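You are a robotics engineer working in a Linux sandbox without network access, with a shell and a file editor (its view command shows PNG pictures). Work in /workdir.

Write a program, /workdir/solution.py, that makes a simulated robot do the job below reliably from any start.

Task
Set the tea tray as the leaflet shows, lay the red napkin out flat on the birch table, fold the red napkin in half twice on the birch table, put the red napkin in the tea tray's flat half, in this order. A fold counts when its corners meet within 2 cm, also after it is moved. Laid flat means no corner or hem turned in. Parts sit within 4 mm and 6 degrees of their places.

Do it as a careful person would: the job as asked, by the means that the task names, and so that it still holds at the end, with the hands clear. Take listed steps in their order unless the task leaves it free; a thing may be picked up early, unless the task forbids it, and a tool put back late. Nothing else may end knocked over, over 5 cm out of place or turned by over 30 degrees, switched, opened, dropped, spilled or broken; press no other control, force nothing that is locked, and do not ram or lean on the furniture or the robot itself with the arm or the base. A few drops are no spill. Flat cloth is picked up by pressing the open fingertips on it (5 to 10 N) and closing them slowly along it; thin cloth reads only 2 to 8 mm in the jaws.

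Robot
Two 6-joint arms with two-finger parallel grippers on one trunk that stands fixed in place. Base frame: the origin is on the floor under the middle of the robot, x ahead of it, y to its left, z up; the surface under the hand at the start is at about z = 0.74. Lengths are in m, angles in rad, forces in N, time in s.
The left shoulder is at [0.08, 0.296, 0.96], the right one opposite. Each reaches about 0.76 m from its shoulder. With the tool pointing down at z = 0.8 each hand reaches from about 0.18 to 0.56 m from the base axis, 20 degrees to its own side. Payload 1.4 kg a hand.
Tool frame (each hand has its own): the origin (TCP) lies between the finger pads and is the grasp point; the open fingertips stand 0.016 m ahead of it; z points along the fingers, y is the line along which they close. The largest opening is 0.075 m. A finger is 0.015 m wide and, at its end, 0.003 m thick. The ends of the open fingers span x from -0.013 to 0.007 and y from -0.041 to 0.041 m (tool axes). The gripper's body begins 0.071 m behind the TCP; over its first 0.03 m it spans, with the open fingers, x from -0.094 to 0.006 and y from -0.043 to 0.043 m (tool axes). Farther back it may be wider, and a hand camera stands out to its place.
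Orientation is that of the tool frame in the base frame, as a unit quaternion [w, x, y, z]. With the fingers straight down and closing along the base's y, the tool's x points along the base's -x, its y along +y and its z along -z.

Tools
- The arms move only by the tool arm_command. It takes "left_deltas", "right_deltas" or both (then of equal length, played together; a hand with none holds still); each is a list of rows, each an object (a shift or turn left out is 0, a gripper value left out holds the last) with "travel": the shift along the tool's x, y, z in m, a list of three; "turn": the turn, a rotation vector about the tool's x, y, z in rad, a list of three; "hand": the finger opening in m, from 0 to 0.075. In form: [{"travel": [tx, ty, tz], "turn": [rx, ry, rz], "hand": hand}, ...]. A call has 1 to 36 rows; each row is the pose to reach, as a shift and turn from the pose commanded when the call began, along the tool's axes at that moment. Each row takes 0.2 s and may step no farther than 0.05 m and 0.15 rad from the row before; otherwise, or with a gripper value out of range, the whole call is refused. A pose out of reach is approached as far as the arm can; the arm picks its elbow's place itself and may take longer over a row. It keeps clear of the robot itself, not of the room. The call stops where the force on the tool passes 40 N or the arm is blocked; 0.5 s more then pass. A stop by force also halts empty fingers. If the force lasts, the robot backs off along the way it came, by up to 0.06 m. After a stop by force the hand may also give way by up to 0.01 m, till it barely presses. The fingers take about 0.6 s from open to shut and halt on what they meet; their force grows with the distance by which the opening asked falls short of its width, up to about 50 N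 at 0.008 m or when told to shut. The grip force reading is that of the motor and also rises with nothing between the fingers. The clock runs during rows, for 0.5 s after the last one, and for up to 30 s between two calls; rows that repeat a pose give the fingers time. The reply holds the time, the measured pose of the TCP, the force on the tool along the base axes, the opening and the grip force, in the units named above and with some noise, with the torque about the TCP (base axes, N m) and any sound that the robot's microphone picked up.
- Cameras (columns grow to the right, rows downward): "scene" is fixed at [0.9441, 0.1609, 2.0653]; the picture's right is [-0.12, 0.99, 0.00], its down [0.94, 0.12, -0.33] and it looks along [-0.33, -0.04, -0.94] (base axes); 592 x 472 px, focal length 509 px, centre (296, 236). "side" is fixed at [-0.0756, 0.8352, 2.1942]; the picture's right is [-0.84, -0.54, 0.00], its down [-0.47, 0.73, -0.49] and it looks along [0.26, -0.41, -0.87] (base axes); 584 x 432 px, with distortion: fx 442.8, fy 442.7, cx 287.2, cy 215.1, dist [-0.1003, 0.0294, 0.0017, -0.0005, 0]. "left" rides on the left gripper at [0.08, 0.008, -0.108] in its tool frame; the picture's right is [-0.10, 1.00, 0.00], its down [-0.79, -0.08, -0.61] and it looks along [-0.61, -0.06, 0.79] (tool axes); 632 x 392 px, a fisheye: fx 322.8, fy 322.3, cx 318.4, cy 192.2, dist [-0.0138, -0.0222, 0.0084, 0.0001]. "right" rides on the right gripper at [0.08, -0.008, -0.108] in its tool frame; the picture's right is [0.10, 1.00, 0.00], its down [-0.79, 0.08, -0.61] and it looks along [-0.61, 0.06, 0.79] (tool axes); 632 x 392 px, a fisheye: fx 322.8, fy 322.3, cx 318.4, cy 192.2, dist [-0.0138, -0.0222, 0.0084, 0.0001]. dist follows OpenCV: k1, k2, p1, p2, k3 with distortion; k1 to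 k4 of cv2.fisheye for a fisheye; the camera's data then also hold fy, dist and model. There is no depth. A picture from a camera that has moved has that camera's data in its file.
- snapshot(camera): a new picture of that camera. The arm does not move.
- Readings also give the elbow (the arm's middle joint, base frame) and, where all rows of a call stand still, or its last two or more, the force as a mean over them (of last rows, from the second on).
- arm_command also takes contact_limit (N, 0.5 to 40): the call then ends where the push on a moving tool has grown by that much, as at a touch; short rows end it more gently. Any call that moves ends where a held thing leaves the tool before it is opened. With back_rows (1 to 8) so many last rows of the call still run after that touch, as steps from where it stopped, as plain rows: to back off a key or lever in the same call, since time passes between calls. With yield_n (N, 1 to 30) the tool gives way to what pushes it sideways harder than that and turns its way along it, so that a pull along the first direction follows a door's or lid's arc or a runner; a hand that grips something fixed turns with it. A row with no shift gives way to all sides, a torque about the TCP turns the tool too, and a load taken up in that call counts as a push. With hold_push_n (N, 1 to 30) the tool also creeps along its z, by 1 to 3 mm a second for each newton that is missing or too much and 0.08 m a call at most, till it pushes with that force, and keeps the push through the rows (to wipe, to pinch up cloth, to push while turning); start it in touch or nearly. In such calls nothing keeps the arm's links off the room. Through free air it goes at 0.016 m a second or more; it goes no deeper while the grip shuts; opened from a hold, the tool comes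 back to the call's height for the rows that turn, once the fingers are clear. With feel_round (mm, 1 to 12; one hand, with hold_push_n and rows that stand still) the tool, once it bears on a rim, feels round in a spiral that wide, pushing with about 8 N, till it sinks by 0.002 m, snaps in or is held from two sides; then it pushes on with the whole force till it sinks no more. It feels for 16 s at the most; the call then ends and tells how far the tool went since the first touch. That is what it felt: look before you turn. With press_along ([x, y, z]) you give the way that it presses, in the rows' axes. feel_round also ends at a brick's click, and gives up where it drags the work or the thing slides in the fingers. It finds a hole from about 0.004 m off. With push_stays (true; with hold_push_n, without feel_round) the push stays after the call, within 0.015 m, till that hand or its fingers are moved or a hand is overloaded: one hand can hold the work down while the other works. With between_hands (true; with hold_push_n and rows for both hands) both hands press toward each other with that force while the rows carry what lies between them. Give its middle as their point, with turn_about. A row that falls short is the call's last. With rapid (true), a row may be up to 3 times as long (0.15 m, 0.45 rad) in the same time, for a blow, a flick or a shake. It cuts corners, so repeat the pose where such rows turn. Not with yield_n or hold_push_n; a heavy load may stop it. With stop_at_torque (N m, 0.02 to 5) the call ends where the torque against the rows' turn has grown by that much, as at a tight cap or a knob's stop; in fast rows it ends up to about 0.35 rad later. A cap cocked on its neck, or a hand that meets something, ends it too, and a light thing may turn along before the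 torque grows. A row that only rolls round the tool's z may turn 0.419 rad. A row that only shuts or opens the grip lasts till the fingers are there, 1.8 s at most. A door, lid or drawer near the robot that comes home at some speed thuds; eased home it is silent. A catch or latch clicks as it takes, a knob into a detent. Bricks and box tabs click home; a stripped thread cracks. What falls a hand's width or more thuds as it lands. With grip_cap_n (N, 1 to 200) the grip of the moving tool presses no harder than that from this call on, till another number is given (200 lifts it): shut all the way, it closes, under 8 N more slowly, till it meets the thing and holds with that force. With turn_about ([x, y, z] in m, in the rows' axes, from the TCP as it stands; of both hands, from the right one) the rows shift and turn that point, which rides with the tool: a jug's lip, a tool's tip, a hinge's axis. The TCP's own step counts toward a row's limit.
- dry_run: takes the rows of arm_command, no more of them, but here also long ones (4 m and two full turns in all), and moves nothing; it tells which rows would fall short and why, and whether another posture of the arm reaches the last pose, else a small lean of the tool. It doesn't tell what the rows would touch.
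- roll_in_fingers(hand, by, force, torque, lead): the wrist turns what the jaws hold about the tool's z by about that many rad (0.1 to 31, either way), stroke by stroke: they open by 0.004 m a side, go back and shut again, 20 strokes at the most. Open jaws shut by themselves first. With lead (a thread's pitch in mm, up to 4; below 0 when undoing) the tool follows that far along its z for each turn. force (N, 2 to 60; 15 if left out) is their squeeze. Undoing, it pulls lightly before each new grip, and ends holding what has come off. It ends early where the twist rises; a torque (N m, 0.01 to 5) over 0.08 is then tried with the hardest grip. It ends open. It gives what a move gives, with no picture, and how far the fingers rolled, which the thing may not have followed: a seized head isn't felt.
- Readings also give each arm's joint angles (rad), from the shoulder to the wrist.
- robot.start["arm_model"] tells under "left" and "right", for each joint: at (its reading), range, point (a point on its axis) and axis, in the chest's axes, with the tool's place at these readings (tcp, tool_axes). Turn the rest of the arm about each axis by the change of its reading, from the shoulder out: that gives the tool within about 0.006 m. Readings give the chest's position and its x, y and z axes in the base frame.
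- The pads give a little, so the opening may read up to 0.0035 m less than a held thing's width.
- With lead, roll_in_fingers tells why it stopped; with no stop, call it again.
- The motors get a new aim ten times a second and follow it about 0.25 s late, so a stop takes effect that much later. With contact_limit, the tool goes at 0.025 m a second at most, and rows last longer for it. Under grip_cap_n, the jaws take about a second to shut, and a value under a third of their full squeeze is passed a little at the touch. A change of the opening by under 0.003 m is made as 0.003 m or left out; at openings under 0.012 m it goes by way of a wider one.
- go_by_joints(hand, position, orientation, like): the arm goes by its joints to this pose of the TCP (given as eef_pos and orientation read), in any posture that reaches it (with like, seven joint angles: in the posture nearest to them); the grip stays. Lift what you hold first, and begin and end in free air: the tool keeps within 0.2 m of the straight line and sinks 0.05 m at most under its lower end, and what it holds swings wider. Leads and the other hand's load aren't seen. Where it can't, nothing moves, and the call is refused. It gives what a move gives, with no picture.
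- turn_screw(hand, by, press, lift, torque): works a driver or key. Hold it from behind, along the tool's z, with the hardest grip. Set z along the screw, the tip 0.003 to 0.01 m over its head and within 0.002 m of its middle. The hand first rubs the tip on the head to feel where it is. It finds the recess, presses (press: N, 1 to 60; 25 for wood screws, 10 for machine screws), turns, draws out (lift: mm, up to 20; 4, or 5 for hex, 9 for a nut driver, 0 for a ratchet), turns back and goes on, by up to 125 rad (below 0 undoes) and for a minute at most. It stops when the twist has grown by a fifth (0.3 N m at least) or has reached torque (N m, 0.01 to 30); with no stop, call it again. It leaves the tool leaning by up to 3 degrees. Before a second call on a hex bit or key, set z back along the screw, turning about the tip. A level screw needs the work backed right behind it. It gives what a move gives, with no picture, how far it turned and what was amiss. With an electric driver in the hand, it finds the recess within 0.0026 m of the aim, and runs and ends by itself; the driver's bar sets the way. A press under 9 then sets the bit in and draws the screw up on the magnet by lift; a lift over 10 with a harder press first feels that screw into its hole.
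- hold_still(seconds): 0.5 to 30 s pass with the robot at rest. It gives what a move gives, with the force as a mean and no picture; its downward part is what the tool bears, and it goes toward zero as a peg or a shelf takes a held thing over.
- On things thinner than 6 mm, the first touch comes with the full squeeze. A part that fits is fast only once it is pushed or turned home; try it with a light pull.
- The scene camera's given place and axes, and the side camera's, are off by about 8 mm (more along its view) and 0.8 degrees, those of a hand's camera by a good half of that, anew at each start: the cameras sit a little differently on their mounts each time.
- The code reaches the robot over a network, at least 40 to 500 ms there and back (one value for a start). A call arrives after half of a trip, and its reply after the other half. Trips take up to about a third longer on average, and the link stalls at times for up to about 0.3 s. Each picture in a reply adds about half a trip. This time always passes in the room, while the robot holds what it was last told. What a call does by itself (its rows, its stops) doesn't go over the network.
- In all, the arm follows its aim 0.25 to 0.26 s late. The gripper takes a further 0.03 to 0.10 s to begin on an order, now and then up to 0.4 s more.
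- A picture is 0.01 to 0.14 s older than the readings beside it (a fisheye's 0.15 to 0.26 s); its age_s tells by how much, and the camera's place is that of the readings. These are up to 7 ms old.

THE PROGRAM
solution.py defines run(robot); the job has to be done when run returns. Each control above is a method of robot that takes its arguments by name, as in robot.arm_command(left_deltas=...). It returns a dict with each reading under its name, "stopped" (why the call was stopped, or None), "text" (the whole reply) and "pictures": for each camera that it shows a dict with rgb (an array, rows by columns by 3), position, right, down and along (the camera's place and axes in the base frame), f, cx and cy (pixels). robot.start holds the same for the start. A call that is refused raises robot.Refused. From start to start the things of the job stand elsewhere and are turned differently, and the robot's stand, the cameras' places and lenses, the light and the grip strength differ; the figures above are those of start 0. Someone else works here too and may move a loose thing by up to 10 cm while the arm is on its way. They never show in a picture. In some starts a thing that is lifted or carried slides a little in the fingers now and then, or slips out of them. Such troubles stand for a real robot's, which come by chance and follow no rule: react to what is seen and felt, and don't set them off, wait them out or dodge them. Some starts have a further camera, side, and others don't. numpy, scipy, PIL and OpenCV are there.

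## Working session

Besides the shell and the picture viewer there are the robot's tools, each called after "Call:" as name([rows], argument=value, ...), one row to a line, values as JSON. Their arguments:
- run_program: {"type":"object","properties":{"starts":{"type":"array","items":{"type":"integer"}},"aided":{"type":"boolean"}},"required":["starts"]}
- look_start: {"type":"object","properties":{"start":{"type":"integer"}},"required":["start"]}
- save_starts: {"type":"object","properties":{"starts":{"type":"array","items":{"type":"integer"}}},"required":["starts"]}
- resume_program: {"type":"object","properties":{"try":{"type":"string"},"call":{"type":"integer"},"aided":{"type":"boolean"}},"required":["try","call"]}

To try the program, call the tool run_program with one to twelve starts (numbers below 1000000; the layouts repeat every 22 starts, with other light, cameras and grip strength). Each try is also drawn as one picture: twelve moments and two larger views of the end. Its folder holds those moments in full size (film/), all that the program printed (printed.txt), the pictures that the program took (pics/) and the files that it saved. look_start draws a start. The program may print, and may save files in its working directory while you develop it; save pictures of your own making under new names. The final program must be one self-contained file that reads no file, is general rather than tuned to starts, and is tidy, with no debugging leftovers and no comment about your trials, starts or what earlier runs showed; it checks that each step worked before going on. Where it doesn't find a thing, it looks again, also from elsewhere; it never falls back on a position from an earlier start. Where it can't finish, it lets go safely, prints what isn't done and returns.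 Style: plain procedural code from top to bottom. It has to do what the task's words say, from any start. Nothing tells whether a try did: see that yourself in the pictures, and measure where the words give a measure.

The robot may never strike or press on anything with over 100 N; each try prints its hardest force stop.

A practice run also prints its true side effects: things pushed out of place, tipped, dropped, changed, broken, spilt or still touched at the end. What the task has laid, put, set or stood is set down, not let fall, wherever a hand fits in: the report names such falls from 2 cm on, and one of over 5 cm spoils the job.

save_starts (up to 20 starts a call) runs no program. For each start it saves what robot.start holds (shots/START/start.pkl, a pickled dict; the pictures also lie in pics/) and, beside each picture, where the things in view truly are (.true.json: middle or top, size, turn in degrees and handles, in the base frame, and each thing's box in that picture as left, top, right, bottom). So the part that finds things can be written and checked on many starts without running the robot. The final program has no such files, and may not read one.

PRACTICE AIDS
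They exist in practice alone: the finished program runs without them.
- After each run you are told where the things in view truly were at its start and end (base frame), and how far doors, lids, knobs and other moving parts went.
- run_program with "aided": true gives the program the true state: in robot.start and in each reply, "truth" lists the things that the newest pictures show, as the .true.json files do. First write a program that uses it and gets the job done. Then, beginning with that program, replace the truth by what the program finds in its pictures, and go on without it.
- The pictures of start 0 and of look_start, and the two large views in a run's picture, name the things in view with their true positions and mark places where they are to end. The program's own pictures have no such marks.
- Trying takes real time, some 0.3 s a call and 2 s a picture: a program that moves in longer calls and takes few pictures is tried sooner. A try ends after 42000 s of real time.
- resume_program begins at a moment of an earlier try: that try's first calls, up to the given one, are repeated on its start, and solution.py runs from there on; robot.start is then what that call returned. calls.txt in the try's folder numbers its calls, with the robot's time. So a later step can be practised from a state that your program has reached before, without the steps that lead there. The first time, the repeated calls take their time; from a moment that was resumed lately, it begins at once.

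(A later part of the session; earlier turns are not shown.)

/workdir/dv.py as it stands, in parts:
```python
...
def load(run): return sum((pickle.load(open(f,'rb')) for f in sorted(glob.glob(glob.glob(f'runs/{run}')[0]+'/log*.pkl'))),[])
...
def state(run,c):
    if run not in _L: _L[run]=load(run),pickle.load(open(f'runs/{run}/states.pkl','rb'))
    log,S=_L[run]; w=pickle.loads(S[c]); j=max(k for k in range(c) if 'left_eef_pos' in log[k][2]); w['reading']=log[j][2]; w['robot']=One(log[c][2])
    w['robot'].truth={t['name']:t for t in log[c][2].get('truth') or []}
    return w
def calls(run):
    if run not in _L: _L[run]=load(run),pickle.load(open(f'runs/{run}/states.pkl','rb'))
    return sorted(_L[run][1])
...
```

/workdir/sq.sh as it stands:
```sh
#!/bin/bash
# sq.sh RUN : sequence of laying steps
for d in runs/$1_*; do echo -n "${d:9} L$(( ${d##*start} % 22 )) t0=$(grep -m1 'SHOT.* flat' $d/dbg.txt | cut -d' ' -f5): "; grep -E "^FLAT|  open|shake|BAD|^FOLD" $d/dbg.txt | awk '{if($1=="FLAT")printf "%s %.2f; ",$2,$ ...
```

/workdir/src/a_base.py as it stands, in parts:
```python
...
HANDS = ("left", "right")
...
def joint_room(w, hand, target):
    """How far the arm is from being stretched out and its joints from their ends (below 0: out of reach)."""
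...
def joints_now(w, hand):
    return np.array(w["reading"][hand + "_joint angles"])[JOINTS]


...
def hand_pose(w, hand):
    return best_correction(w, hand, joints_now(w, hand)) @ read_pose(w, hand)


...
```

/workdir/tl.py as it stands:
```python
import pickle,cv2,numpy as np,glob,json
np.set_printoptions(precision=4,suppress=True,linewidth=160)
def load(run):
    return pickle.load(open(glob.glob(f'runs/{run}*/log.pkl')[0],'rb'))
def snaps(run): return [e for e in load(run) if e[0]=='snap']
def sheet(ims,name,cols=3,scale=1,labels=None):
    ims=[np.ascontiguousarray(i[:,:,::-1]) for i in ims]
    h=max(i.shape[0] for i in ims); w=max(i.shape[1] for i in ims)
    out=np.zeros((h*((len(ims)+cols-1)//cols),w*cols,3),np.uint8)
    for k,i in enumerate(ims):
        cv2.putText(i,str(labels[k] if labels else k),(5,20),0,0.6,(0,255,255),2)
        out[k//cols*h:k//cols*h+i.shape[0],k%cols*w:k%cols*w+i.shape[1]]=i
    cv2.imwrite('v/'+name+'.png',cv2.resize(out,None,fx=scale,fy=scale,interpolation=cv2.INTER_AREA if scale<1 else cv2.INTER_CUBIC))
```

```bash
cd /workdir && cat dv.py; cat t140.py | head -50
```

```text
import pickle,cv2,numpy as np,glob,json
from lib import *
from tl import sheet
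np.set_printoptions(precision=4,suppress=True,linewidth=170)
def load(run): return sum((pickle.load(open(f,'rb')) for f in sorted(glob.glob(glob.glob(f'runs/{run}')[0]+'/log*.pkl'))),[])
def world(run,tag):
    return pickle.load(open(f'runs/{run}/w_{tag}.pkl','rb'))
class One:
    def __init__(s,r): s.r=r; s.log=[]
    def snapshot(s,camera): return s.r
def view_at(w,log,i):
    j=max(k for k in range(i) if 'left_eef_pos' in log[k][2])
    w['reading']=log[j][2]; w['robot']=One(log[i][2])
    v=take(w,log[i][1]['camera']); v['call']=i; v['truth']={t['name']:t for t in log[i][2].get('truth') or []}
    return v
def views(w,log,names=None):
    return [view_at(w,log,i) for i,e in enumerate(log) if e[0]=='snapshot' and (names is None or e[1]['camera'] in names)]
def draw(view,outline,good=None,scale=2,camera=None,im=None,color=None):
    if im is None: im=cv2.resize(np.clip(view['rgb'],0,255).astype(np.uint8),None,fx=scale,fy=scale,interpolation=cv2.INTER_CUBIC)
    px=project(view,outline[:,:3],camera)
    for k,p in enumerate(px):
        if abs(p).max()<3000:
            c=color or ((0,255,0) if good is None or good[k] else (255,0,255))
            cv2.circle(im,tuple(np.round(((p+.5)*scale-.5)*16).astype(int)),16,c,-1,cv2.LINE_AA,4)
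    return im
def alltruth(log):
    T={}
    for e in log:
        for t in e[2].get('truth') or []: T.setdefault(t['name'],t)
    return T
import io,contextlib
def quiet(f,*a,**k):
    o=io.StringIO()
    with contextlib.redirect_stdout(o): r=f(*a,**k)
    return r,o.getvalue()
_L={}
def state(run,c):
    if run not in _L: _L[run]=load(run),pickle.load(open(f'runs/{run}/states.pkl','rb'))
    log,S=_L[run]; w=pickle.loads(S[c]); j=max(k for k in range(c) if 'left_eef_pos' in log[k][2]); w['reading']=log[j][2]; w['robot']=One(log[c][2])
    w['robot'].truth={t['name']:t for t in log[c][2].get('truth') or []}
    return w
def calls(run):
    if run not in _L: _L[run]=load(run),pickle.load(open(f'runs/{run}/states.pkl','rb'))
    return sorted(_L[run][1])
def overlay(w,v,name,frame=None,size=200,scale=2):
    f=w['parts'][name] if frame is None else frame
    o=part_outline(name,f,v['pose'][:3,3]); o=o[~hidden(o[:,:3],v['pose'][:3,3],drums_of({name:f}))]
    vv=dict(v,rgb=255*(v['rgb']/255)**.7); im=draw(vv,o,scale=scale,color=(255,0,255))
    c=project(v,apply(f,UP*height(name)/2))
    return cv2.getRectSubPix(im,(int(size*scale),int(size*scale)),tuple(float(a) for a in c*scale))
# t140.py RUN_startK[:n],... scale : fold-2 sequence per case (n-th fold 2): top view of half, ridge, took, hang l/r, top view after
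from dv import *
import sys,dv
ims=[];L=[]
def hand(log,c):
    im=list(log[c][2]['pictures'].values())[0]['rgb'][0:330,96:536].astype(np.float32); return cv2.resize(np.uint8(np.clip(255*(im/np.percentile(im,99.5))**1.1,0,255)),(400,300))
def top(run,log,e):
    w=state(run,e); v=view_at(w,log,e); T=v['truth']; tb=w['places']['table']
    p=apply(on_table(tb)@inverse(on_table(np.r_[T['birch table']['top'][:2],0])),T['red napkin']['own_corners'])
    m=napkin_outline(w,red_map(w,v)).mean(0); res=.001; xs=m[0]+np.arange(.2,-.2,-res)[:400]; ys=m[1]+np.arange(.15,-.15,-res)[:300]
    im=np.clip(top_view(v,v['rgb'],xs,ys,.004),0,255); im=np.uint8(255*(im/255)**1.5).copy()
    for i,q in enumerate(p): cv2.circle(im,(int((ys[0]-q[1])/res),int((xs[0]-q[0])/res)),3,[(0,0,255),(255,255,0),(0,255,255),(0,255,0)][i],-1)
    return np.rot90(im).copy()
for a in sys.argv[1].split(','):
    run,n=(a+':0').split(':')[:2]; log=load(run); S=[(int(l.split()[1]),l.split()[2]) for l in open(f'runs/{run}/dbg.txt') if l.startswith('SHOT')]
    b=[c for c,t in S if t=='fold2'][int(n)]; e=[c for c,t in S if t in('fold1','fold2') and c<b][-1]; S=[(c,t) for c,t in S if e<c<b]
    g=lambda tag,k=0:[c for c,t in S if t==tag][k]
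    ims+=[top(run,log,e),hand(log,g('ridge')),hand(log,g('took')),hand(log,g('hang')+1),top(run,log,b)]; L+=[a,'ridge','took','hang r','']
    dv._L.clear()
sheet(ims,'a',5,float(sys.argv[2]),L)
```

```bash
cd /workdir && cat > t173.py <<'E'
# t173.py RUN_startK a b : joints per call, right arm; model room of the final commanded row
from dv import *
import sys
run,a,b=sys.argv[1],int(sys.argv[2]),int(sys.argv[3]); log=load(run)
cs=calls(run); w=state(run,max(c for c in cs if c<=a))
print(np.round(w['arms']['right']['range'],2).tolist(), np.round(w['errors']['right'][:6],3))
for c in range(a,b):
    n,k,r=log[c]
    if 'left_eef_pos' in r:
        w['reading']=r
        print(c,[ (h[0],len(k.get(h+'_deltas',[]))) for h in HANDS],np.round(joints_now(w,'right'),2),np.round(r['right_eef_pos'],3),round(float(joint_room(w,'right',hand_pose(w,'right'))),3),'reach' in r['text'])
E
python3 t173.py 146_start483 618 668; sed -n 113,176p src/a_base.py
```

```text
[[-2.58, 3.02], [-1.54, 2.06], [0.03, 3.05], [-1.54, 1.54], [0.03, 3.11], [-2.06, 2.06]] [ 0.001  0.05  -0.014  0.053  0.035  0.03 ]
618 [('l', 0), ('r', 30)] [ 0.25  1.11  0.77  1.33  0.96 -1.96] [ 0.539 -0.115  0.826] 0.104 False
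619 [('l', 0), ('r', 0)] [ 0.25  1.11  0.77  1.32  0.96 -1.96] [ 0.539 -0.115  0.826] 0.101 False
620 [('l', 0), ('r', 0)] [ 0.25  1.11  0.77  1.32  0.96 -1.96] [ 0.539 -0.115  0.826] 0.101 False
624 [('l', 6), ('r', 6)] [ 0.25  1.34  0.42  1.44  0.96 -1.97] [ 0.56  -0.107  0.799] -0.012 True
625 [('l', 22), ('r', 0)] [ 0.25  1.34  0.41  1.44  0.96 -1.97] [ 0.56  -0.107  0.799] -0.012 False
626 [('l', 0), ('r', 33)] [ 0.26  1.16  0.31  1.44  0.96 -1.97] [ 0.596 -0.093  0.925] -0.031 True
627 [('l', 4), ('r', 0)] [ 0.26  1.15  0.33  1.43  0.96 -1.97] [ 0.594 -0.094  0.925] -0.026 False
628 [('l', 0), ('r', 4)] [ 0.26  1.15  0.33  1.43  0.96 -1.97] [ 0.594 -0.094  0.925] -0.027 True
629 [('l', 29), ('r', 29)] [-0.79 -0.02  1.77  1.32  1.54 -0.05] [ 0.232 -0.468  0.998] 0.205 False
632 [('l', 21), ('r', 0)] [-0.79 -0.02  1.77  1.32  1.54 -0.05] [ 0.232 -0.468  0.998] 0.205 False
633 [('l', 0), ('r', 30)] [ 0.25  1.12  0.73  1.34  0.96 -1.96] [ 0.546 -0.113  0.832] 0.081 False
634 [('l', 0), ('r', 0)] [ 0.25  1.12  0.73  1.33  0.96 -1.97] [ 0.546 -0.113  0.831] 0.083 False
635 [('l', 0), ('r', 0)] [ 0.25  1.12  0.73  1.33  0.96 -1.97] [ 0.546 -0.113  0.831] 0.083 False
639 [('l', 6), ('r', 6)] [ 0.25  1.36  0.41  1.44  0.96 -1.96] [ 0.558 -0.108  0.792] -0.012 False
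640 [('l', 0), ('r', 0)] [ 0.25  1.35  0.42  1.44  0.96 -1.96] [ 0.558 -0.108  0.792] -0.011 False
641 [('l', 0), ('r', 0)] [ 0.25  1.35  0.42  1.44  0.96 -1.96] [ 0.558 -0.108  0.792] -0.011 False
642 [('l', 3), ('r', 3)] [ 0.25  1.4   0.32  1.44  0.96 -1.97] [ 0.57  -0.105  0.795] -0.022 True
643 [('l', 23), ('r', 0)] [ 0.25  1.4   0.34  1.44  0.96 -1.96] [ 0.568 -0.106  0.791] -0.019 False
644 [('l', 0), ('r', 33)] [ 0.26  1.22  0.3   1.44  0.96 -1.96] [ 0.593 -0.096  0.894] -0.023 True
645 [('l', 4), ('r', 0)] [ 0.26  1.2   0.35  1.44  0.96 -1.96] [ 0.588 -0.097  0.893] -0.027 False
646 [('l', 0), ('r', 4)] [ 0.26  1.2   0.35  1.44  0.96 -1.96] [ 0.588 -0.097  0.893] -0.026 True
647 [('l', 30), ('r', 30)] [-0.79 -0.03  1.73  1.37  1.56 -0.04] [ 0.227 -0.468  1.008] 0.157 False
650 [('l', 21), ('r', 0)] [-0.79 -0.03  1.73  1.37  1.56 -0.04] [ 0.227 -0.468  1.008] 0.157 False
651 [('l', 0), ('r', 30)] [ 0.24  1.1   0.76  1.34  0.96 -1.96] [ 0.539 -0.117  0.831] 0.097 False
652 [('l', 0), ('r', 0)] [ 0.24  1.1   0.76  1.34  0.96 -1.96] [ 0.539 -0.117  0.831] 0.1 False
653 [('l', 0), ('r', 0)] [ 0.24  1.1   0.76  1.34  0.96 -1.96] [ 0.539 -0.117  0.83 ] 0.101 False
657 [('l', 6), ('r', 6)] [ 0.25  1.35  0.42  1.44  0.96 -1.96] [ 0.559 -0.111  0.796] -0.013 False
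658 [('l', 0), ('r', 0)] [ 0.25  1.35  0.42  1.44  0.96 -1.96] [ 0.559 -0.111  0.796] -0.013 False
659 [('l', 0), ('r', 0)] [ 0.25  1.35  0.42  1.44  0.96 -1.96] [ 0.559 -0.111  0.796] -0.013 False
660 [('l', 4), ('r', 4)] [ 0.25  1.39  0.4   1.44  0.96 -1.96] [ 0.556 -0.11   0.778] -0.016 False
661 [('l', 0), ('r', 0)] [ 0.25  1.39  0.41  1.44  0.96 -1.96] [ 0.552 -0.111  0.774] -0.016 False
662 [('l', 0), ('r', 0)] [ 0.25  1.39  0.41  1.44  0.96 -1.96] [ 0.552 -0.111  0.774] -0.016 False
663 [('l', 0), ('r', 5)] [ 0.25  1.4   0.39  1.44  0.96 -1.96] [ 0.556 -0.11   0.778] -0.018 True
664 [('l', 7), ('r', 0)] [ 0.25  1.4   0.39  1.44  0.96 -1.96] [ 0.556 -0.11   0.778] -0.018 False
665 [('l', 5), ('r', 0)] [ 0.25  1.4   0.39  1.44  0.96 -1.96] [ 0.556 -0.11   0.778] -0.018 False
666 [('l', 5), ('r', 0)] [ 0.25  1.4   0.39  1.44  0.96 -1.96] [ 0.556 -0.11   0.778] -0.018 False
667 [('l', 1), ('r', 0)] [ 0.25  1.4   0.39  1.44  0.96 -1.96] [ 0.556 -0.109  0.778] -0.018 False
def solve_joints(arm, target):
    """Joint angles for a tool pose, or for each of many. Out of reach, the elbow's bend comes out below zero."""
    wrist = np.moveaxis(target[..., :3, :3] @ arm["wrist"] + target[..., :3, 3] - arm["base"], -1, 0)
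    swing = np.arctan2(wrist[1], wrist[0])
    x, y, z = np.moveaxis(target[..., :3, 1:3], (-2, -1), (0, 1))
    x, y = np.cos(swing) * x + np.sin(swing) * y, np.cos(swing) * y - np.sin(swing) * x
    pitch, yaw = np.arctan2(-z[1], x[1]), np.arcsin(np.clip(y[1], -1, 1))
    roll = np.arctan2(np.sin(pitch) * x[0] + np.cos(pitch) * z[0],
                      np.cos(yaw) * y[0] - np.sin(yaw) * (np.cos(pitch) * x[0] - np.sin(pitch) * z[0]))
    out = np.hypot(wrist[0], wrist[1]) - arm["shoulder"][0] - arm["link"] * np.cos(pitch)
    high = wrist[2] - arm["shoulder"][2] + arm["link"] * np.sin(pitch)
    cosine = (out ** 2 + high ** 2 - arm["upper"] ** 2 - arm["fore"] ** 2) / (2 * arm["upper"] * arm["fore"])
    bend = np.arccos(np.clip(cosine, -1, 1))
    lift = np.arctan2(out, high) - np.arctan2(arm["fore"] * np.sin(bend), arm["upper"] + arm["fore"] * np.cos(bend))
    elbow = bend + arm["crank"]
    return np.stack([arm["signs"][0] * swing, lift, elbow - np.maximum(cosine - 1, 0), pitch - lift - elbow + np.pi / 2,
                     np.pi / 2 + arm["signs"][1] * yaw, arm["signs"][2] * roll], -1)


# Per arm: joint offsets (6), sag of the three lifting joints (3), the base's seat (6), the camera's seat (6).
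ARM_SIGMA = np.r_[[0.05] * 6, [0.04] * 3, [0.006] * 3, [0.012] * 3, 0.0035, 0.0035, 0.006, [0.006] * 3]


def base_seat(arm, errors):
    return pose(arm["base"]) @ small_motion(errors[9:15]) @ pose(-arm["base"])


def correction(arm, errors, q):
    """The motion that takes the tool from where it is read to where it is."""
    read, places = forward(arm, q)
    levers = np.linalg.norm(apply(read, (-0.04, 0, -0.15))[:2] - places[1:4, :2], axis=1) - (0.3, 0.3, 0.06)
    offsets = errors[:6] + np.r_[0, errors[6:9] * levers * 3, 0, 0]
    return base_seat(arm, errors) @ forward(arm, q + offsets)[0] @ inverse(read)


def best_correction(w, hand, q):
    """The same, with what the hand's last picture added."""
    return w["local"][hand] @ correction(w["arms"][hand], w["errors"][hand], q)


def as_read(w, hand, target):
    """The pose that the arm will read when its tool truly is at `target`."""
    read = target
    for _ in range(3):
        read = inverse(best_correction(w, hand, solve_joints(w["arms"][hand], read))) @ target
    return read


def rolled_back(arm, read):
    """A pose, rolled round the fingers if it would take the wrist a little past the end of its range."""
    roll = solve_joints(arm, read)[5]
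    excess = roll - np.clip(roll, *(arm["range"][5] + (0.015, -0.015)))
    return read @ pose(turn=rot(-1.15 * arm["signs"][2] * excess * (abs(excess) < 0.15) * UP))


def joint_room(w, hand, target):
    """How far the arm is from being stretched out and its joints from their ends (below 0: out of reach)."""
    arm, errors = w["arms"][hand], w["errors"][hand]
    q = solve_joints(arm, inverse(base_seat(arm, errors)) @ target)
    bend = q[..., 2] - arm["crank"] - max(errors[2], 0)
    ends = np.minimum(q - errors[:6] - arm["range"][:, 0], arm["range"][:, 1] - q + errors[:6]).min(-1)
    return np.minimum(ends, 0.98 - np.cos(np.maximum(bend, 0)) + np.minimum(bend, 0))
```

```bash
cd /workdir && cat > t174.py <<'E'
from dv import *
import sys,glob,re
for d in sorted(glob.glob(f'runs/{sys.argv[1]}_start*')):
    run=d[5:]; log=load(run); w=pickle.load(open(sorted(glob.glob(d+'/w_*.pkl'))[0],'rb'))
    out=[]
    for h in HANDS:
        Q=[]
        for n,k,r in log:
            if 'left_eef_pos' in r:
                w['reading']=r; Q.append(joints_now(w,h))
        Q=np.array(Q); out+=[h[0],np.round(np.sort(Q[:,3])[[-1,-5,-20]],3),round(w['errors'][h][3],3),np.round(w['arms'][h]['range'][3],2)]
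    print(run,*out,sum('joint 4 at' in e[2]['text'] for e in log))
E
python3 t174.py 146
```

```text
146_start474 l [1.424 1.398 1.342] 0.04 [-1.54  1.54] r [1.525 1.525 1.408] 0.015 [-1.54  1.54] 1
146_start475 l [1.492 1.396 1.393] 0.013 [-1.54  1.54] r [1.47  1.412 1.403] 0.051 [-1.54  1.54] 0
146_start476 l [1.45  1.391 1.333] 0.056 [-1.54  1.54] r [1.536 1.536 1.47 ] -0.061 [-1.54  1.54] 1
146_start477 l [1.457 1.45  1.438] -0.056 [-1.54  1.54] r [1.524 1.524 1.454] -0.036 [-1.54  1.54] 1
146_start478 l [1.501 1.41  1.386] -0.026 [-1.54  1.54] r [1.531 1.531 1.4  ] 0.016 [-1.54  1.54] 1
146_start479 l [1.566 1.56  1.518] -0.017 [-1.54  1.54] r [1.44  1.419 1.395] -0.004 [-1.54  1.54] 40
146_start480 l [1.435 1.429 1.424] -0.018 [-1.54  1.54] r [1.534 1.534 1.436] 0.0 [-1.54  1.54] 0
146_start481 l [1.442 1.4   1.356] 0.026 [-1.54  1.54] r [1.449 1.405 1.405] 0.038 [-1.54  1.54] 0
146_start482 l [1.428 1.398 1.309] 0.128 [-1.54  1.54] r [1.478 1.478 1.477] 0.039 [-1.54  1.54] 0
146_start483 l [1.429 1.422 1.41 ] -0.056 [-1.54  1.54] r [1.445 1.445 1.443] 0.053 [-1.54  1.54] 5
146_start490 l [1.482 1.396 1.393] -0.023 [-1.54  1.54] r [1.461 1.461 1.396] 0.043 [-1.54  1.54] 1
146_start492 l [1.442 1.442 1.429] -0.033 [-1.54  1.54] r [1.508 1.431 1.396] 0.039 [-1.54  1.54] 0
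```

```bash
cd /workdir && python3 t140.py 146_start483:2,146_start490,146_start474,146_start476 0.8
```

```text
(no output)
```

View /workdir/v/a.png

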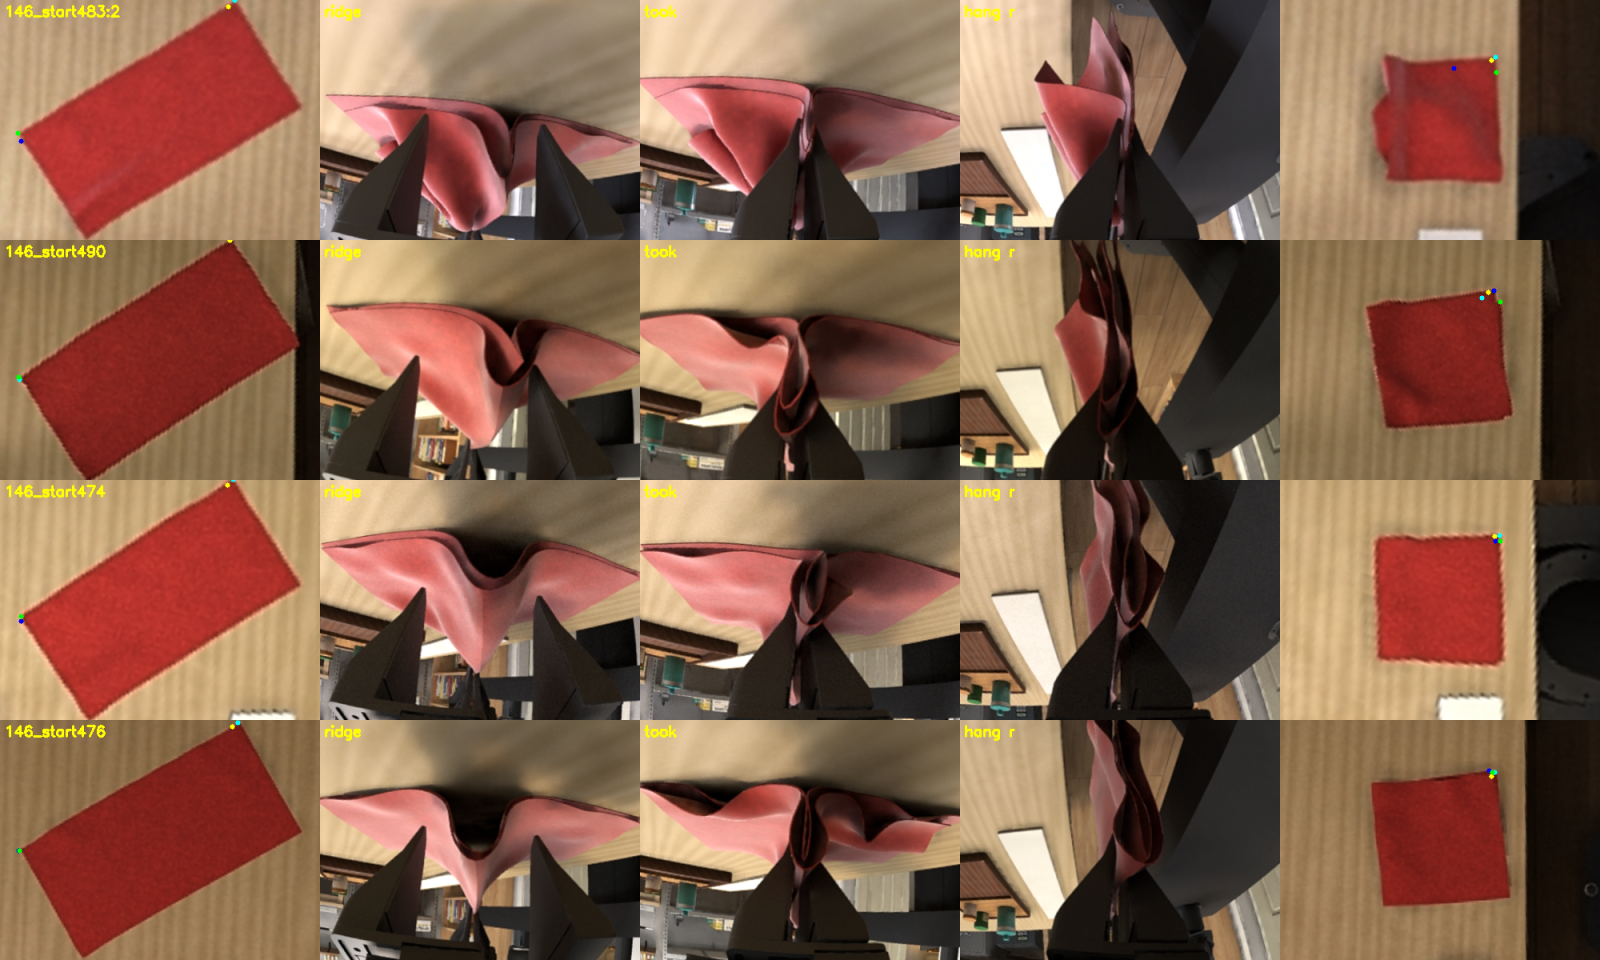

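```bash
cd /workdir && cat t150.py; ls runs | sed 's/_.*//' | uniq -c | tail -22 | tr '\n' ' '; python3 t150.py 135,136,137,138,139,140,141,142,143,144,145,146 | cut -c1-170
```

```text
# fold-2 plan, took widths and gaps from dbg.txt
import glob,re,sys
for d in sum([sorted(glob.glob(f'runs/{r}_*')) for r in sys.argv[1].split(',')],[]):
    plan=None;took=[];f1=None;s='';reg=''
    for l in open(d+'/dbg.txt'):
        if l.startswith('  fold'): plan=l[7:].strip().replace("'",'').replace(', ',',');took=[];reg=''
        if l.startswith('  regrip'): reg+='R'
        if l.startswith('SHOT') and l.split()[2]=='took': took.append(l[l.rfind('w [')+2:].strip())
        g=lambda:max(map(int,re.findall(r':(\d+)',l)))
        if l.startswith('FOLD1'): f1=sorted(map(int,re.findall(r':(\d+)',l)))[1]
        if l.startswith('FOLD2') and took: s+=f'\n{d[5:8]} {d[14:]} L{int(d[14:])%22:<2} F1 {f1:<3} {plan} {reg} {" ".join(took)} -> {g()}'
        if l.startswith('TRAY'): s+=f' / {g()}'
    if s: print(s.strip())
     10 125       1 126       1 127       1 128       1 129       1 130       1 131       1 132       1 133       1 134       1 135       1 136       1 137       1 138       1 139       1 140      12 141      12 142       1 143      12 144      12 145      12 146 141 396 L0  F1 13  0.29 {l: [(-60,44),(-90,45)],r: [(-60,35),(-90,20)]}  [19, 89] [19, 65] [19, 61] -> 15 / 16
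141 398 L2  F1 14  0.38 {l: [(-73,40),(-90,41)],r: [(-253,40),(90,24)]}  [20, 32] -> 24 / 21
141 399 L3  F1 18  0.38 {l: [(-61,40),(-90,41)],r: [(-241,40),(90,24)]}  [20, 30] -> 19 / 18
141 400 L4  F1 10  0.48 {l: [(-59,40),(-90,41)],r: [(-239,40),(90,24)]}  [23, 27] -> 7 / 13
141 401 L5  F1 5   0.48 {l: [(-59,40),(-90,41)],r: [(-239,40),(90,24)]}  [23, 25] -> 8 / 14
141 402 L6  F1 8   0.2 {l: [(-58,44),(-90,45)],r: [(-238,35),(90,20)]}  [22, 34] -> 8 / 11
141 404 L8  F1 7   0.46 {l: [(-72,40),(-90,41)],r: [(-252,40),(90,24)]}  [22, 30] -> 9 / 12
141 405 L9  F1 12  0.06 {l: [(-59,40),(-90,41)],r: [(-239,35),(90,20)]}  [21, 29] -> 12 / 14
141 406 L10 F1 8   0.12 {l: [(-58,35),(-90,36)],r: [(-238,40),(90,24)]}  [23, 30] -> 11 / 8
142 408 L12 F1 10  0.46 {l: [(-60,40),(-90,41)],r: [(-240,40),(90,24)]}  [23, 26] -> 62
142 408 L12 F1 4   0.37 {l: [(-58,44),(-90,45)],r: [(-238,35),(90,20)]}  [23, 40] -> 7 / 6
142 409 L13 F1 16  0.35 {l: [(-59,44),(-90,45)],r: [(-239,35),(90,20)]}  [21, 25] -> 18 / 21
142 410 L14 F1 8   0.46 {l: [(-59,40),(-90,41)],r: [(-239,40),(90,24)]}  [21, 27] -> 10 / 8
142 411 L15 F1 21  0.1 {l: [(-61,40),(-90,41)],r: [(-241,40),(90,24)]}  [20, 110] [20, 46] -> 27 / 16
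142 412 L16 F1 7   0.37 {l: [(-58,44),(-90,45)],r: [(-238,35),(90,20)]}  [20, 31] -> 12 / 8
142 413 L17 F1 10  0.24 {l: [(-57,44),(-90,45)],r: [(-57,35),(-90,20)]}  [20, 27] -> 5 / 8
142 414 L18 F1 3   0.1 {l: [(-61,40),(-90,41)],r: [(-241,40),(90,24)]}  [22, 28] -> 3 / 8
142 415 L19 F1 23  0.46 {l: [(-57,40),(-90,41)],r: [(-237,40),(90,24)]}  [19, 0] [19, 0] [19, 0] -> 69
142 415 L19 F1 8   0.48 {l: [(-58,40),(-90,41)],r: [(-238,40),(90,24)]}  [19, 0] [19, 0] [19, 0] -> 103
142 416 L20 F1 10  0.38 {l: [(-60,44),(-90,45)],r: [(-240,35),(90,20)]}  [22, 89] [22, 92] [22, 83] -> 133
142 417 L21 F1 20  0.48 {l: [(-73,40),(-90,41)],r: [(-253,40),(90,24)]}  [22, 33] -> 14 / 7
142 429 L11 F1 10  0.47 {l: [(-60,40),(-90,41)],r: [(-240,40),(90,24)]}  [19, 34] -> 15 / 15
143 425 L7  F1 7   -0.19 {l: [(-74,40),(-75,41)],r: [(-254,40),(-255,24)]}  [22, 27] -> 14 / 21
144 441 L1  F1 5   -0.08 {l: [(-60,48),(-90,49)],r: [(-240,25),(90,12)]}  [22, 26] -> 7 / 14
144 442 L2  F1 13  -0.08 {l: [(-59,40),(-90,41)],r: [(-239,35),(90,20)]}  [22, 27] -> 10 / 13
144 443 L3  F1 8   -0.64 {l: [(-46,40),(-90,41)],r: [(-226,25),(90,19)]}  [20, 46] -> 9 / 26
144 447 L7  F1 14  -1.04 {l: [(-58,48),(-75,49)],r: [(-238,25),(-255,12)]}  [20, 27] -> 27 / 23
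144 453 L13 F1 14  -0.03 {l: [(-46,48),(-90,49)],r: [(-46,30),(-90,16)]}  [20, 32] -> 13 / 13
144 455 L15 F1 10  -0.64 {l: [(-46,48),(-90,49)],r: [(-46,20),(-90,15)]}  [22, 61] [22, 65] -> 28 / 28
144 459 L19 F1 8   0.4 {l: [(-61,44),(-90,45)],r: [(-241,35),(90,20)]}  [23, 39] -> 11 / 14
144 460 L20 F1 5   0.48 {l: [(-74,40),(-90,41)],r: [(-254,40),(90,24)]}  [22, 32] -> 22 / 17
145 462 L0  F1 13  0.27 {l: [(-60,40),(-90,41)],r: [(-240,40),(90,24)]}  [21, 28] -> 16 / 15
145 463 L1  F1 6   0.16 {l: [(-60,40),(-90,41)],r: [(-240,35),(90,20)]}  [19, 24] -> 10 / 15
145 464 L2  F1 24  0.22 {l: [(-62,44),(-90,45)],r: [(-62,35),(-90,20)]}  [22, 67] -> 121
145 464 L2  F1 6   0.06 {l: [(-61,48),(-90,49)],r: [(-61,30),(-90,16)]}  [20, 31] -> 10 / 8
145 465 L3  F1 13  0.38 {l: [(-61,40),(-90,41)],r: [(-241,40),(90,24)]}  [20, 25] -> 19 / 18
145 466 L4  F1 15  0.34 {l: [(-59,44),(-90,45)],r: [(-239,35),(90,20)]}  [20, 35] -> 19 / 45
145 467 L5  F1 8   0.38 {l: [(-59,44),(-90,45)],r: [(-239,35),(90,20)]}  [21, 31] -> 7 / 22
145 468 L6  F1 8   -0.01 {l: [(-76,40),(-90,41)],r: [(-76,40),(-90,24)]}  [21, 30] -> 10 / 8
145 469 L7  F1 20  -0.19 {l: [(-74,40),(-75,41)],r: [(-254,40),(-255,24)]}  [18, 26] -> 36
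145 470 L8  F1 7   -0.43 {l: [(-45,44),(-90,45)],r: [(-45,25),(-90,19)]}  [22, 90] [22, 77] -> 131
145 471 L9  F1 12  0.05 {l: [(-59,40),(-90,41)],r: [(-239,35),(90,20)]}  [21, 26] -> 15 / 14
145 472 L10 F1 6   -0.1 {l: [(-60,44),(-90,45)],r: [(-240,30),(90,16)]}  [22, 0] [22, 8] [22, 0] -> 307
146 474 L12 F1 10  0.37 {l: [(-57,44),(-90,45)],r: [(-237,35),(90,20)]}  [19, 26] -> 9 / 12
146 476 L14 F1 9   0.48 {l: [(-61,40),(-90,41)],r: [(-241,40),(90,24)]}  [23, 27] -> 11 / 11
146 477 L15 F1 11  0.13 {l: [(-61,35),(-90,36)],r: [(-241,40),(90,24)]}  [22, 29] -> 13 / 12
146 478 L16 F1 5   0.48 {l: [(-58,40),(-90,41)],r: [(-238,40),(90,24)]}  [22, 29] -> 14 / 10
146 480 L18 F1 22  0.13 {l: [(-59,35),(-90,36)],r: [(-239,40),(90,24)]}  [22, 110] [22, 86] [22, 26] -> 25 / 21
146 482 L20 F1 8   -0.0 {l: [(-52,44),(-90,45)],r: [(-232,30),(90,16)]}  [21, 31] -> 12 / 11
146 483 L21 F1 11  0.07 {l: [(-59,40),(-90,41)],r: [(-239,35),(90,20)]}  [32, 43] -> 54
146 490 L6  F1 5   0.4 {l: [(-56,44),(-90,45)],r: [(-236,35),(90,20)]}  [22, 27] -> 23 / 21
146 492 L8  F1 5   0.46 {l: [(-69,40),(-90,41)],r: [(-249,40),(90,24)]}  [19, 19] [19, 19] [19, 19] -> 236
```

```bash
cd /workdir && ls runs/146_start474 | tr '\n' ' '; echo
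```

```text
calls.txt dbg.txt film film.png log00.pkl log01.pkl log02.pkl log03.pkl log04.pkl pics printed.txt solution.py states.pkl w_flat0.pkl w_flat1.pkl w_flat2.pkl w_flat3.pkl w_flat4.pkl w_fold1_594.pkl w_fold2_649.pkl w_tray_698.pkl 
```

```bash
cd /workdir && cat t172.py; grep -h "slide\|^SHOT.*\(turn\|flat\)" runs/146_start481/dbg.txt | tail -16 | cut -c1-220
```

```text
# t172.py RUN_startK[:a:b],... cols scale : table-fixed top views of the laying steps with true corners
from dv import *
import sys,dv
ims=[];L=[]
for a in sys.argv[1].split(','):
    run,lo,hi=(a+':0:99').split(':')[:3]; lines=list(open(f'runs/{run}/dbg.txt')); S=[]
    for i,l in enumerate(lines):
        if l.startswith('SHOT') and l.split()[2] in('flat','turn'):
            n=[x for x in lines[i:i+3] if x.startswith('FLAT')]
            S.append((int(l.split()[1]),'half turn' if l.split()[2]=='turn' else ' '.join(n[0].split()[1:3]).replace("'",'').replace('[','').replace(']','')))
    for c,t in S[int(lo):int(hi)]:
        w=state(run,c); v=view_at(w,dv._L[run][0],c); T=v['truth']; tb=w['places']['table']; res=.0015
        m=table_spot(w,.19,-.3); xs=m[0]+np.arange(.24,-.24,-res)[:320]; ys=m[1]+np.arange(.27,-.27,-res)[:360]
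        im=np.clip(top_view(v,v['rgb'],xs,ys,.004),0,255); im=np.uint8(255*np.clip(im/np.percentile(im,99.8),0,1)**1.6).copy()
        if 'red napkin' in T:
            p=apply(on_table(tb)@inverse(on_table(np.r_[T['birch table']['top'][:2],0])),T['red napkin']['own_corners'])
            for i,q in enumerate(p): cv2.circle(im,(int((ys[0]-q[1])/res),int((xs[0]-q[0])/res)),4,[(0,0,255),(255,255,0),(0,255,255),(0,255,0)][i],-1)
        ims.append(im); L.append(f'{run[9:]}:{c} {t}')
    dv._L.clear()
sheet(ims,'a',int(sys.argv[2]),float(sys.argv[3]),L)
  slide 0.58 {'r': [(3, 20), (0, 20)]} {'r': [[0.17, -0.29], [0.17, -0.29], [0.27, -0.27]]}
SHOT 631 flat t 1070 open 0.91 top 23 sides [229, 274, 300, 272] diag [434, 314] z [1, 1, 1, 1] w [750, 746]
  slide 0.61 {'l': [(-135, 0), (-135, 0)], 'r': [(-15, 0), (-15, 0)]} {'l': [[0.14, -0.17], [0.18, -0.18], [0.23, -0.2]], 'r': [[0.23, -0.39], [0.18, -0.41], [0.14, -0.41]]}
SHOT 648 turn t 1110 open 0.77 top 27 sides [228, 265, 287, 191] diag [403, 269] z [1, 1, 1, 1] w [747, 746]
  slide 0.59 {'l': [(-150, 0), (-150, 0)], 'r': [(-30, 10), (-30, 10)]} {'l': [[0.13, -0.22], [0.18, -0.21], [0.23, -0.22]], 'r': [[0.22, -0.39], [0.17, -0.4], [0.13, -0.39]]}
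SHOT 666 turn t 1159 open 0.67 top 24 sides [213, 212, 270, 223] diag [366, 273] z [1, 1, 1, 1] w [749, 746]
SHOT 669 flat t 1162 open 0.67 top 24 sides [213, 212, 270, 223] diag [366, 273] z [1, 1, 1, 1] w [749, 746]
  slide 0.6 {'l': [(45, 10), (45, 10)], 'r': [(15, 0), (15, 0)]} {'l': [[0.16, -0.25], [0.03, -0.22], [0.16, -0.22]], 'r': [[0.19, -0.39], [0.03, -0.42], [0.16, -0.42]]}
SHOT 688 flat t 1205 open 0.79 top 21 sides [238, 254, 289, 242] diag [398, 320] z [1, 3, 1, 1] w [750, 750]
  slide 0.61 {'l': [(-150, 0), (-150, 0)], 'r': [(-15, 0), (-15, 0)]} {'l': [[0.14, -0.22], [0.19, -0.2], [0.23, -0.21]], 'r': [[0.23, -0.41], [0.19, -0.42], [0.14, -0.4]]}
SHOT 706 turn t 1247 open 0.67 top 31 sides [207, 258, 248, 201] diag [349, 292] z [1, 2, 1, 1] w [750, 749]
  slide 0.59 {'l': [(30, 10), (30, 10)], 'r': [(15, 10), (15, 10)]} {'l': [[0.13, -0.25], [0.16, -0.22], [0.2, -0.22]], 'r': [[0.25, -0.36], [0.22, -0.38], [0.18, -0.39]]}
SHOT 726 turn t 1292 open 0.66 top 33 sides [188, 245, 287, 202] diag [377, 258] z [1, 1, 1, 1] w [750, 749]
SHOT 729 flat t 1295 open 0.66 top 33 sides [188, 245, 287, 202] diag [377, 258] z [1, 1, 1, 1] w [750, 749]
  slide 0.61 {'l': [(45, 10), (45, 10)], 'r': [(15, 0), (15, 0)]} {'l': [[0.17, -0.23], [0.03, -0.17], [0.16, -0.17]], 'r': [[0.2, -0.38], [0.03, -0.38], [0.16, -0.38]]}
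SHOT 746 flat t 1332 open 0.85 top 27 sides [230, 254, 293, 282] diag [413, 324] z [-30, 1, 1, 1] w [746, 746]
```

```bash
cd /workdir && python3 t172.py 146_start481:2:12,146_start479:3:9 8 0.55
```

```text
(no output)
```

View /workdir/v/a.png

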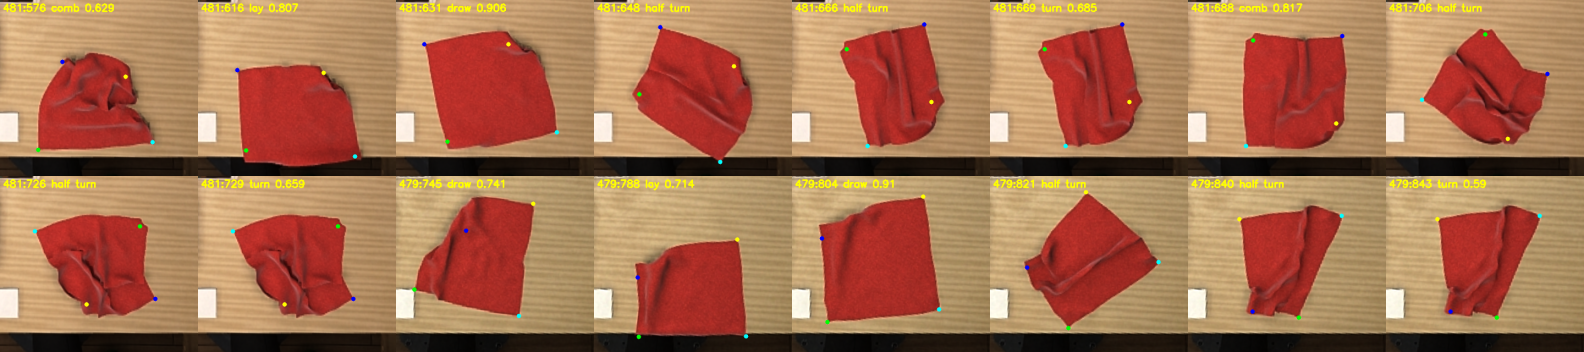

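```bash
cd /workdir && for r in 112 113 114 115 116 123 141 142 143 144; do ./sq.sh $r 2>/dev/null | sed 's/ t0=[0-9]*://; s/spread/S/g; s/comb/C/g; s/draw/W/g; s/lay/L/g; s/dip/D/g; s/push/P/g; s/miss/M/g; s/turn/T/g; s/stroke/K/g; s/FOLD/F/g; s/ \././g; s/;//g; s/start//' | grep -E "L[ 0-9.]+ W" | cut -c1-260; done
```

```text
246 L4 .35 S.69 C.75 L.53 W.59 L.68 W.70 L.72 W.84 L.88 D.99 F1 F2 F2 
287 L1 .34 S.47 C.62 W.76 L.70 W.99 W.98 .99 F1 F2 
308 L0 .32 S.43 C.66 W.71 L.72 D 1.00 F1 F2 F2 F2 F2 BAD second shake.99 .22 S.25 C.25 W.26 S.29 C.31 L.46 W.55 L.40 W.40 S.48 C.71 W.94 L.51 W.52 L.25 W.26 S.27 C.27 L.23 W.25 S.26 C.31 W.30 
310 L2 .35 S.64 C.80 L.75 D 1.00 F1 F2 shake 1.0 .29 S.29 C.34 L.25 W.27 S.39 C.42 W.42 L.28 W.27 S.28 C.28 L.21 W.21 S.21 
311 L3 .34 S.80 C.92 M.97 P.87 D 1.00 W 1.00 F1 F2 shake 1.0 .42 S.59 C.62 L.71 W.79 L.56 W.68 L.59 W.80 L.65 W.76 L.60 C.75 W.80 M.80 C.79 M.79 C.80 M.80 C.78 M.78 C.82 M.82 C.73 
312 L4 .34 S.68 C.81 L.73 D 1.01 W 1.00 F1 F2 BAD second shake 1.0 .27 S.26 C.26 M.26 S.31 C.30 W.33 S.33 C.33 M.33 S.33 C.30 W.31 S.33 C.33 L.43 W.47 L.56 W.94 W.97 P.84 D 1.00 F1 F2 F2 F2 F2 BAD second shake.94 .29 S.31 C.31 W.30 S.31 C.29 W.36 S.38 C.45 L.3
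314 L6 .30 S.61 C.61 W.62 L.83 D.91 P.86 D.96 W.99 F1 F2 shake 1.0 .34 S.35 C.43 L.36 W.54 M.54 C.67 L.68 W.86 W.85 L.62 W.94 W.97 W.92 L.69 D.95 W.99 F1 F2 
318 L10 .34 S.60 C.82 W.89 L.68 D 1.01 W.98 F1 F2 shake 1.0 .22 S.26 C.36 W.39 S.44 C.51 W.57 L.39 W.46 L.58 W.88 P.88 D.90 P.79 D.93 W.91 L.49 W.75 W.77 L.41 W.68 W.75 L.51 W.76 
321 L13 .36 S.67 C.78 L.70 D.99 F1 F2 shake 1.0 .29 S.29 C.30 L.23 W.34 S.39 C.39 L.70 W.94 L.70 W.96 L.69 W 1.00 W.99 L.73 W 1.00 W.99 L.74 W 1.00 L.69 W 1.00 L.72 W.96 L.69 
322 L14 .34 S.67 C.82 L.70 D 1.01 W 1.00 F1 F2 shake 1.0 .23 S.21 C.25 W.24 S.27 C.27 L.24 W.32 S.37 C.53 W.55 L.55 W.74 W.75 L.57 W.87 W.85 
323 L15 .30 S.65 C.88 L.75 D 1.00 F1 F2 shake 1.0 .28 S.37 C.41 L.73 D 1.01 W 1.00 F1 F2 BAD second shake.83 .28 W.28 S.28 C.27 L.34 W.35 S.36 C.37 L.33 W.41 S.42 C.42 L.32 W.31 S.32 C.32 L.23 W.25 S.26 C.32 
329 L21 .34 S.74 C.93 P.86 D 1.01 W 1.00 F1 F2 shake 1.0 .40 S.43 C.43 L.48 W.65 L.65 W.82 W.81 L.71 D 1.01 W 1.01 F1 F2 BAD second shake 1.0 .28 W.28 S.28 C.28 M.28 S.28 C.27 L.24 S.23 C.23 L.28 W.29 S.29 C.31 L.36 W.69 
346 L16 .28 S.66 C.85 L.76 D 1.00 W.99 F1 BAD first shake.82 .23 W.22 S.27 C.29 L.44 W.45 M.44 C.50 W.52 M.52 C.54 L.45 C.44 L.46 W.50 L.51 W.66 M.66 C.66 L.49 W.63 L.51 W.57 L.60 
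359 L7 .29 S.51 C.72 W.79 L.74 D.98 F1 BAD first shake.76 .46 W.50 M.50 C.48 L.36 W.38 S.39 C.37 L.58 W.50 M.50 C.73 W.82 L.64 W.88 W.87 L.69 W.97 W.98 L.65 W.97 W.98 L.67 W.99 
403 L7 .29 S.47 C.54 W.64 L.66 D.95 W.94 P.91 D.70 W.99 W.98 .96 W.97 F1 BAD first shake.82 .29 S.29 C.29 W.29 S.29 C.29 M.29 S.33 C.32 L.23 W.23 S.26 C.26 M.26 S.26 C.25 W.34 W.35 S.38 C.38 M.38 S.40 C.41 L.23 
408 L12 .36 S.69 C.75 L.71 D 1.00 F1 F2 BAD second shake 1.0 .19 S.27 C.38 W.42 M.42 C.52 L.52 W.56 L.56 W.94 W.99 P.84 D 1.00 P.84 D 1.02 W 1.00 L.78 D 1.01 F1 F2 
413 L17 .28 S.49 C.71 W.74 L.72 W.83 L.80 D 1.00 F1 F2 
415 L19 .32 S.40 C.57 W.66 L.73 D 1.00 W.98 F1 F2 BAD second shake 1.0 .24 S.29 C.40 W.39 S.40 C.41 L.37 W.36 S.38 C.46 W.49 L.71 D 1.00 W.96 F1 F2 BAD second 
416 L20 .33 S.69 C.83 W.83 L.70 D 1.00 W.96 P.83 D.94 W 1.00 F1 F2 BAD second shake.82 .31 W.31 S.31 C.31 M.31 S.32 C.31 L.40 W.45 L.31 W.30 S.30 
440 L0 .32 S.59 C.96 M.92 P.91 D.99 W.99 F1 BAD forced open -0.51 open -0.41 shake 1.0 shake 1.0 .26 S.27 C.29 L.22 W.35 W.35 S.38 C.46 W.49 L.53 W.69 W.69 L.52 W.70 L.54 W.75 W.75 M.75 C.76 L.61 W.79 L.52 W.79 W.78 
460 L20 .32 S.64 C.92 W.91 M.90 C.98 F1 BAD forced open.03 .47 W.69 L.60 W.84 L.72 W.82 L.50 C.60 W.60 L.23 W.21 S.22 C.22 L.24 W.24 S.34 C.34 L.42 W.56 L.77 D.99 F1 BAD first open -0.46 .57 W.70 L.47 W.79 W.78 L.45 W.78 W.74 W.72 L.75 W.97 T.89 C.93 P.83 D 1.
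461 L21 .34 S.73 C.92 L.57 W.58 L.23 S.23 C.24 W.23 S.24 C.24 W.23 S.25 C.29 W.52 W.49 L.57 W.77 W.79 L.70 D.99 W.97 P.83 D.98 
```

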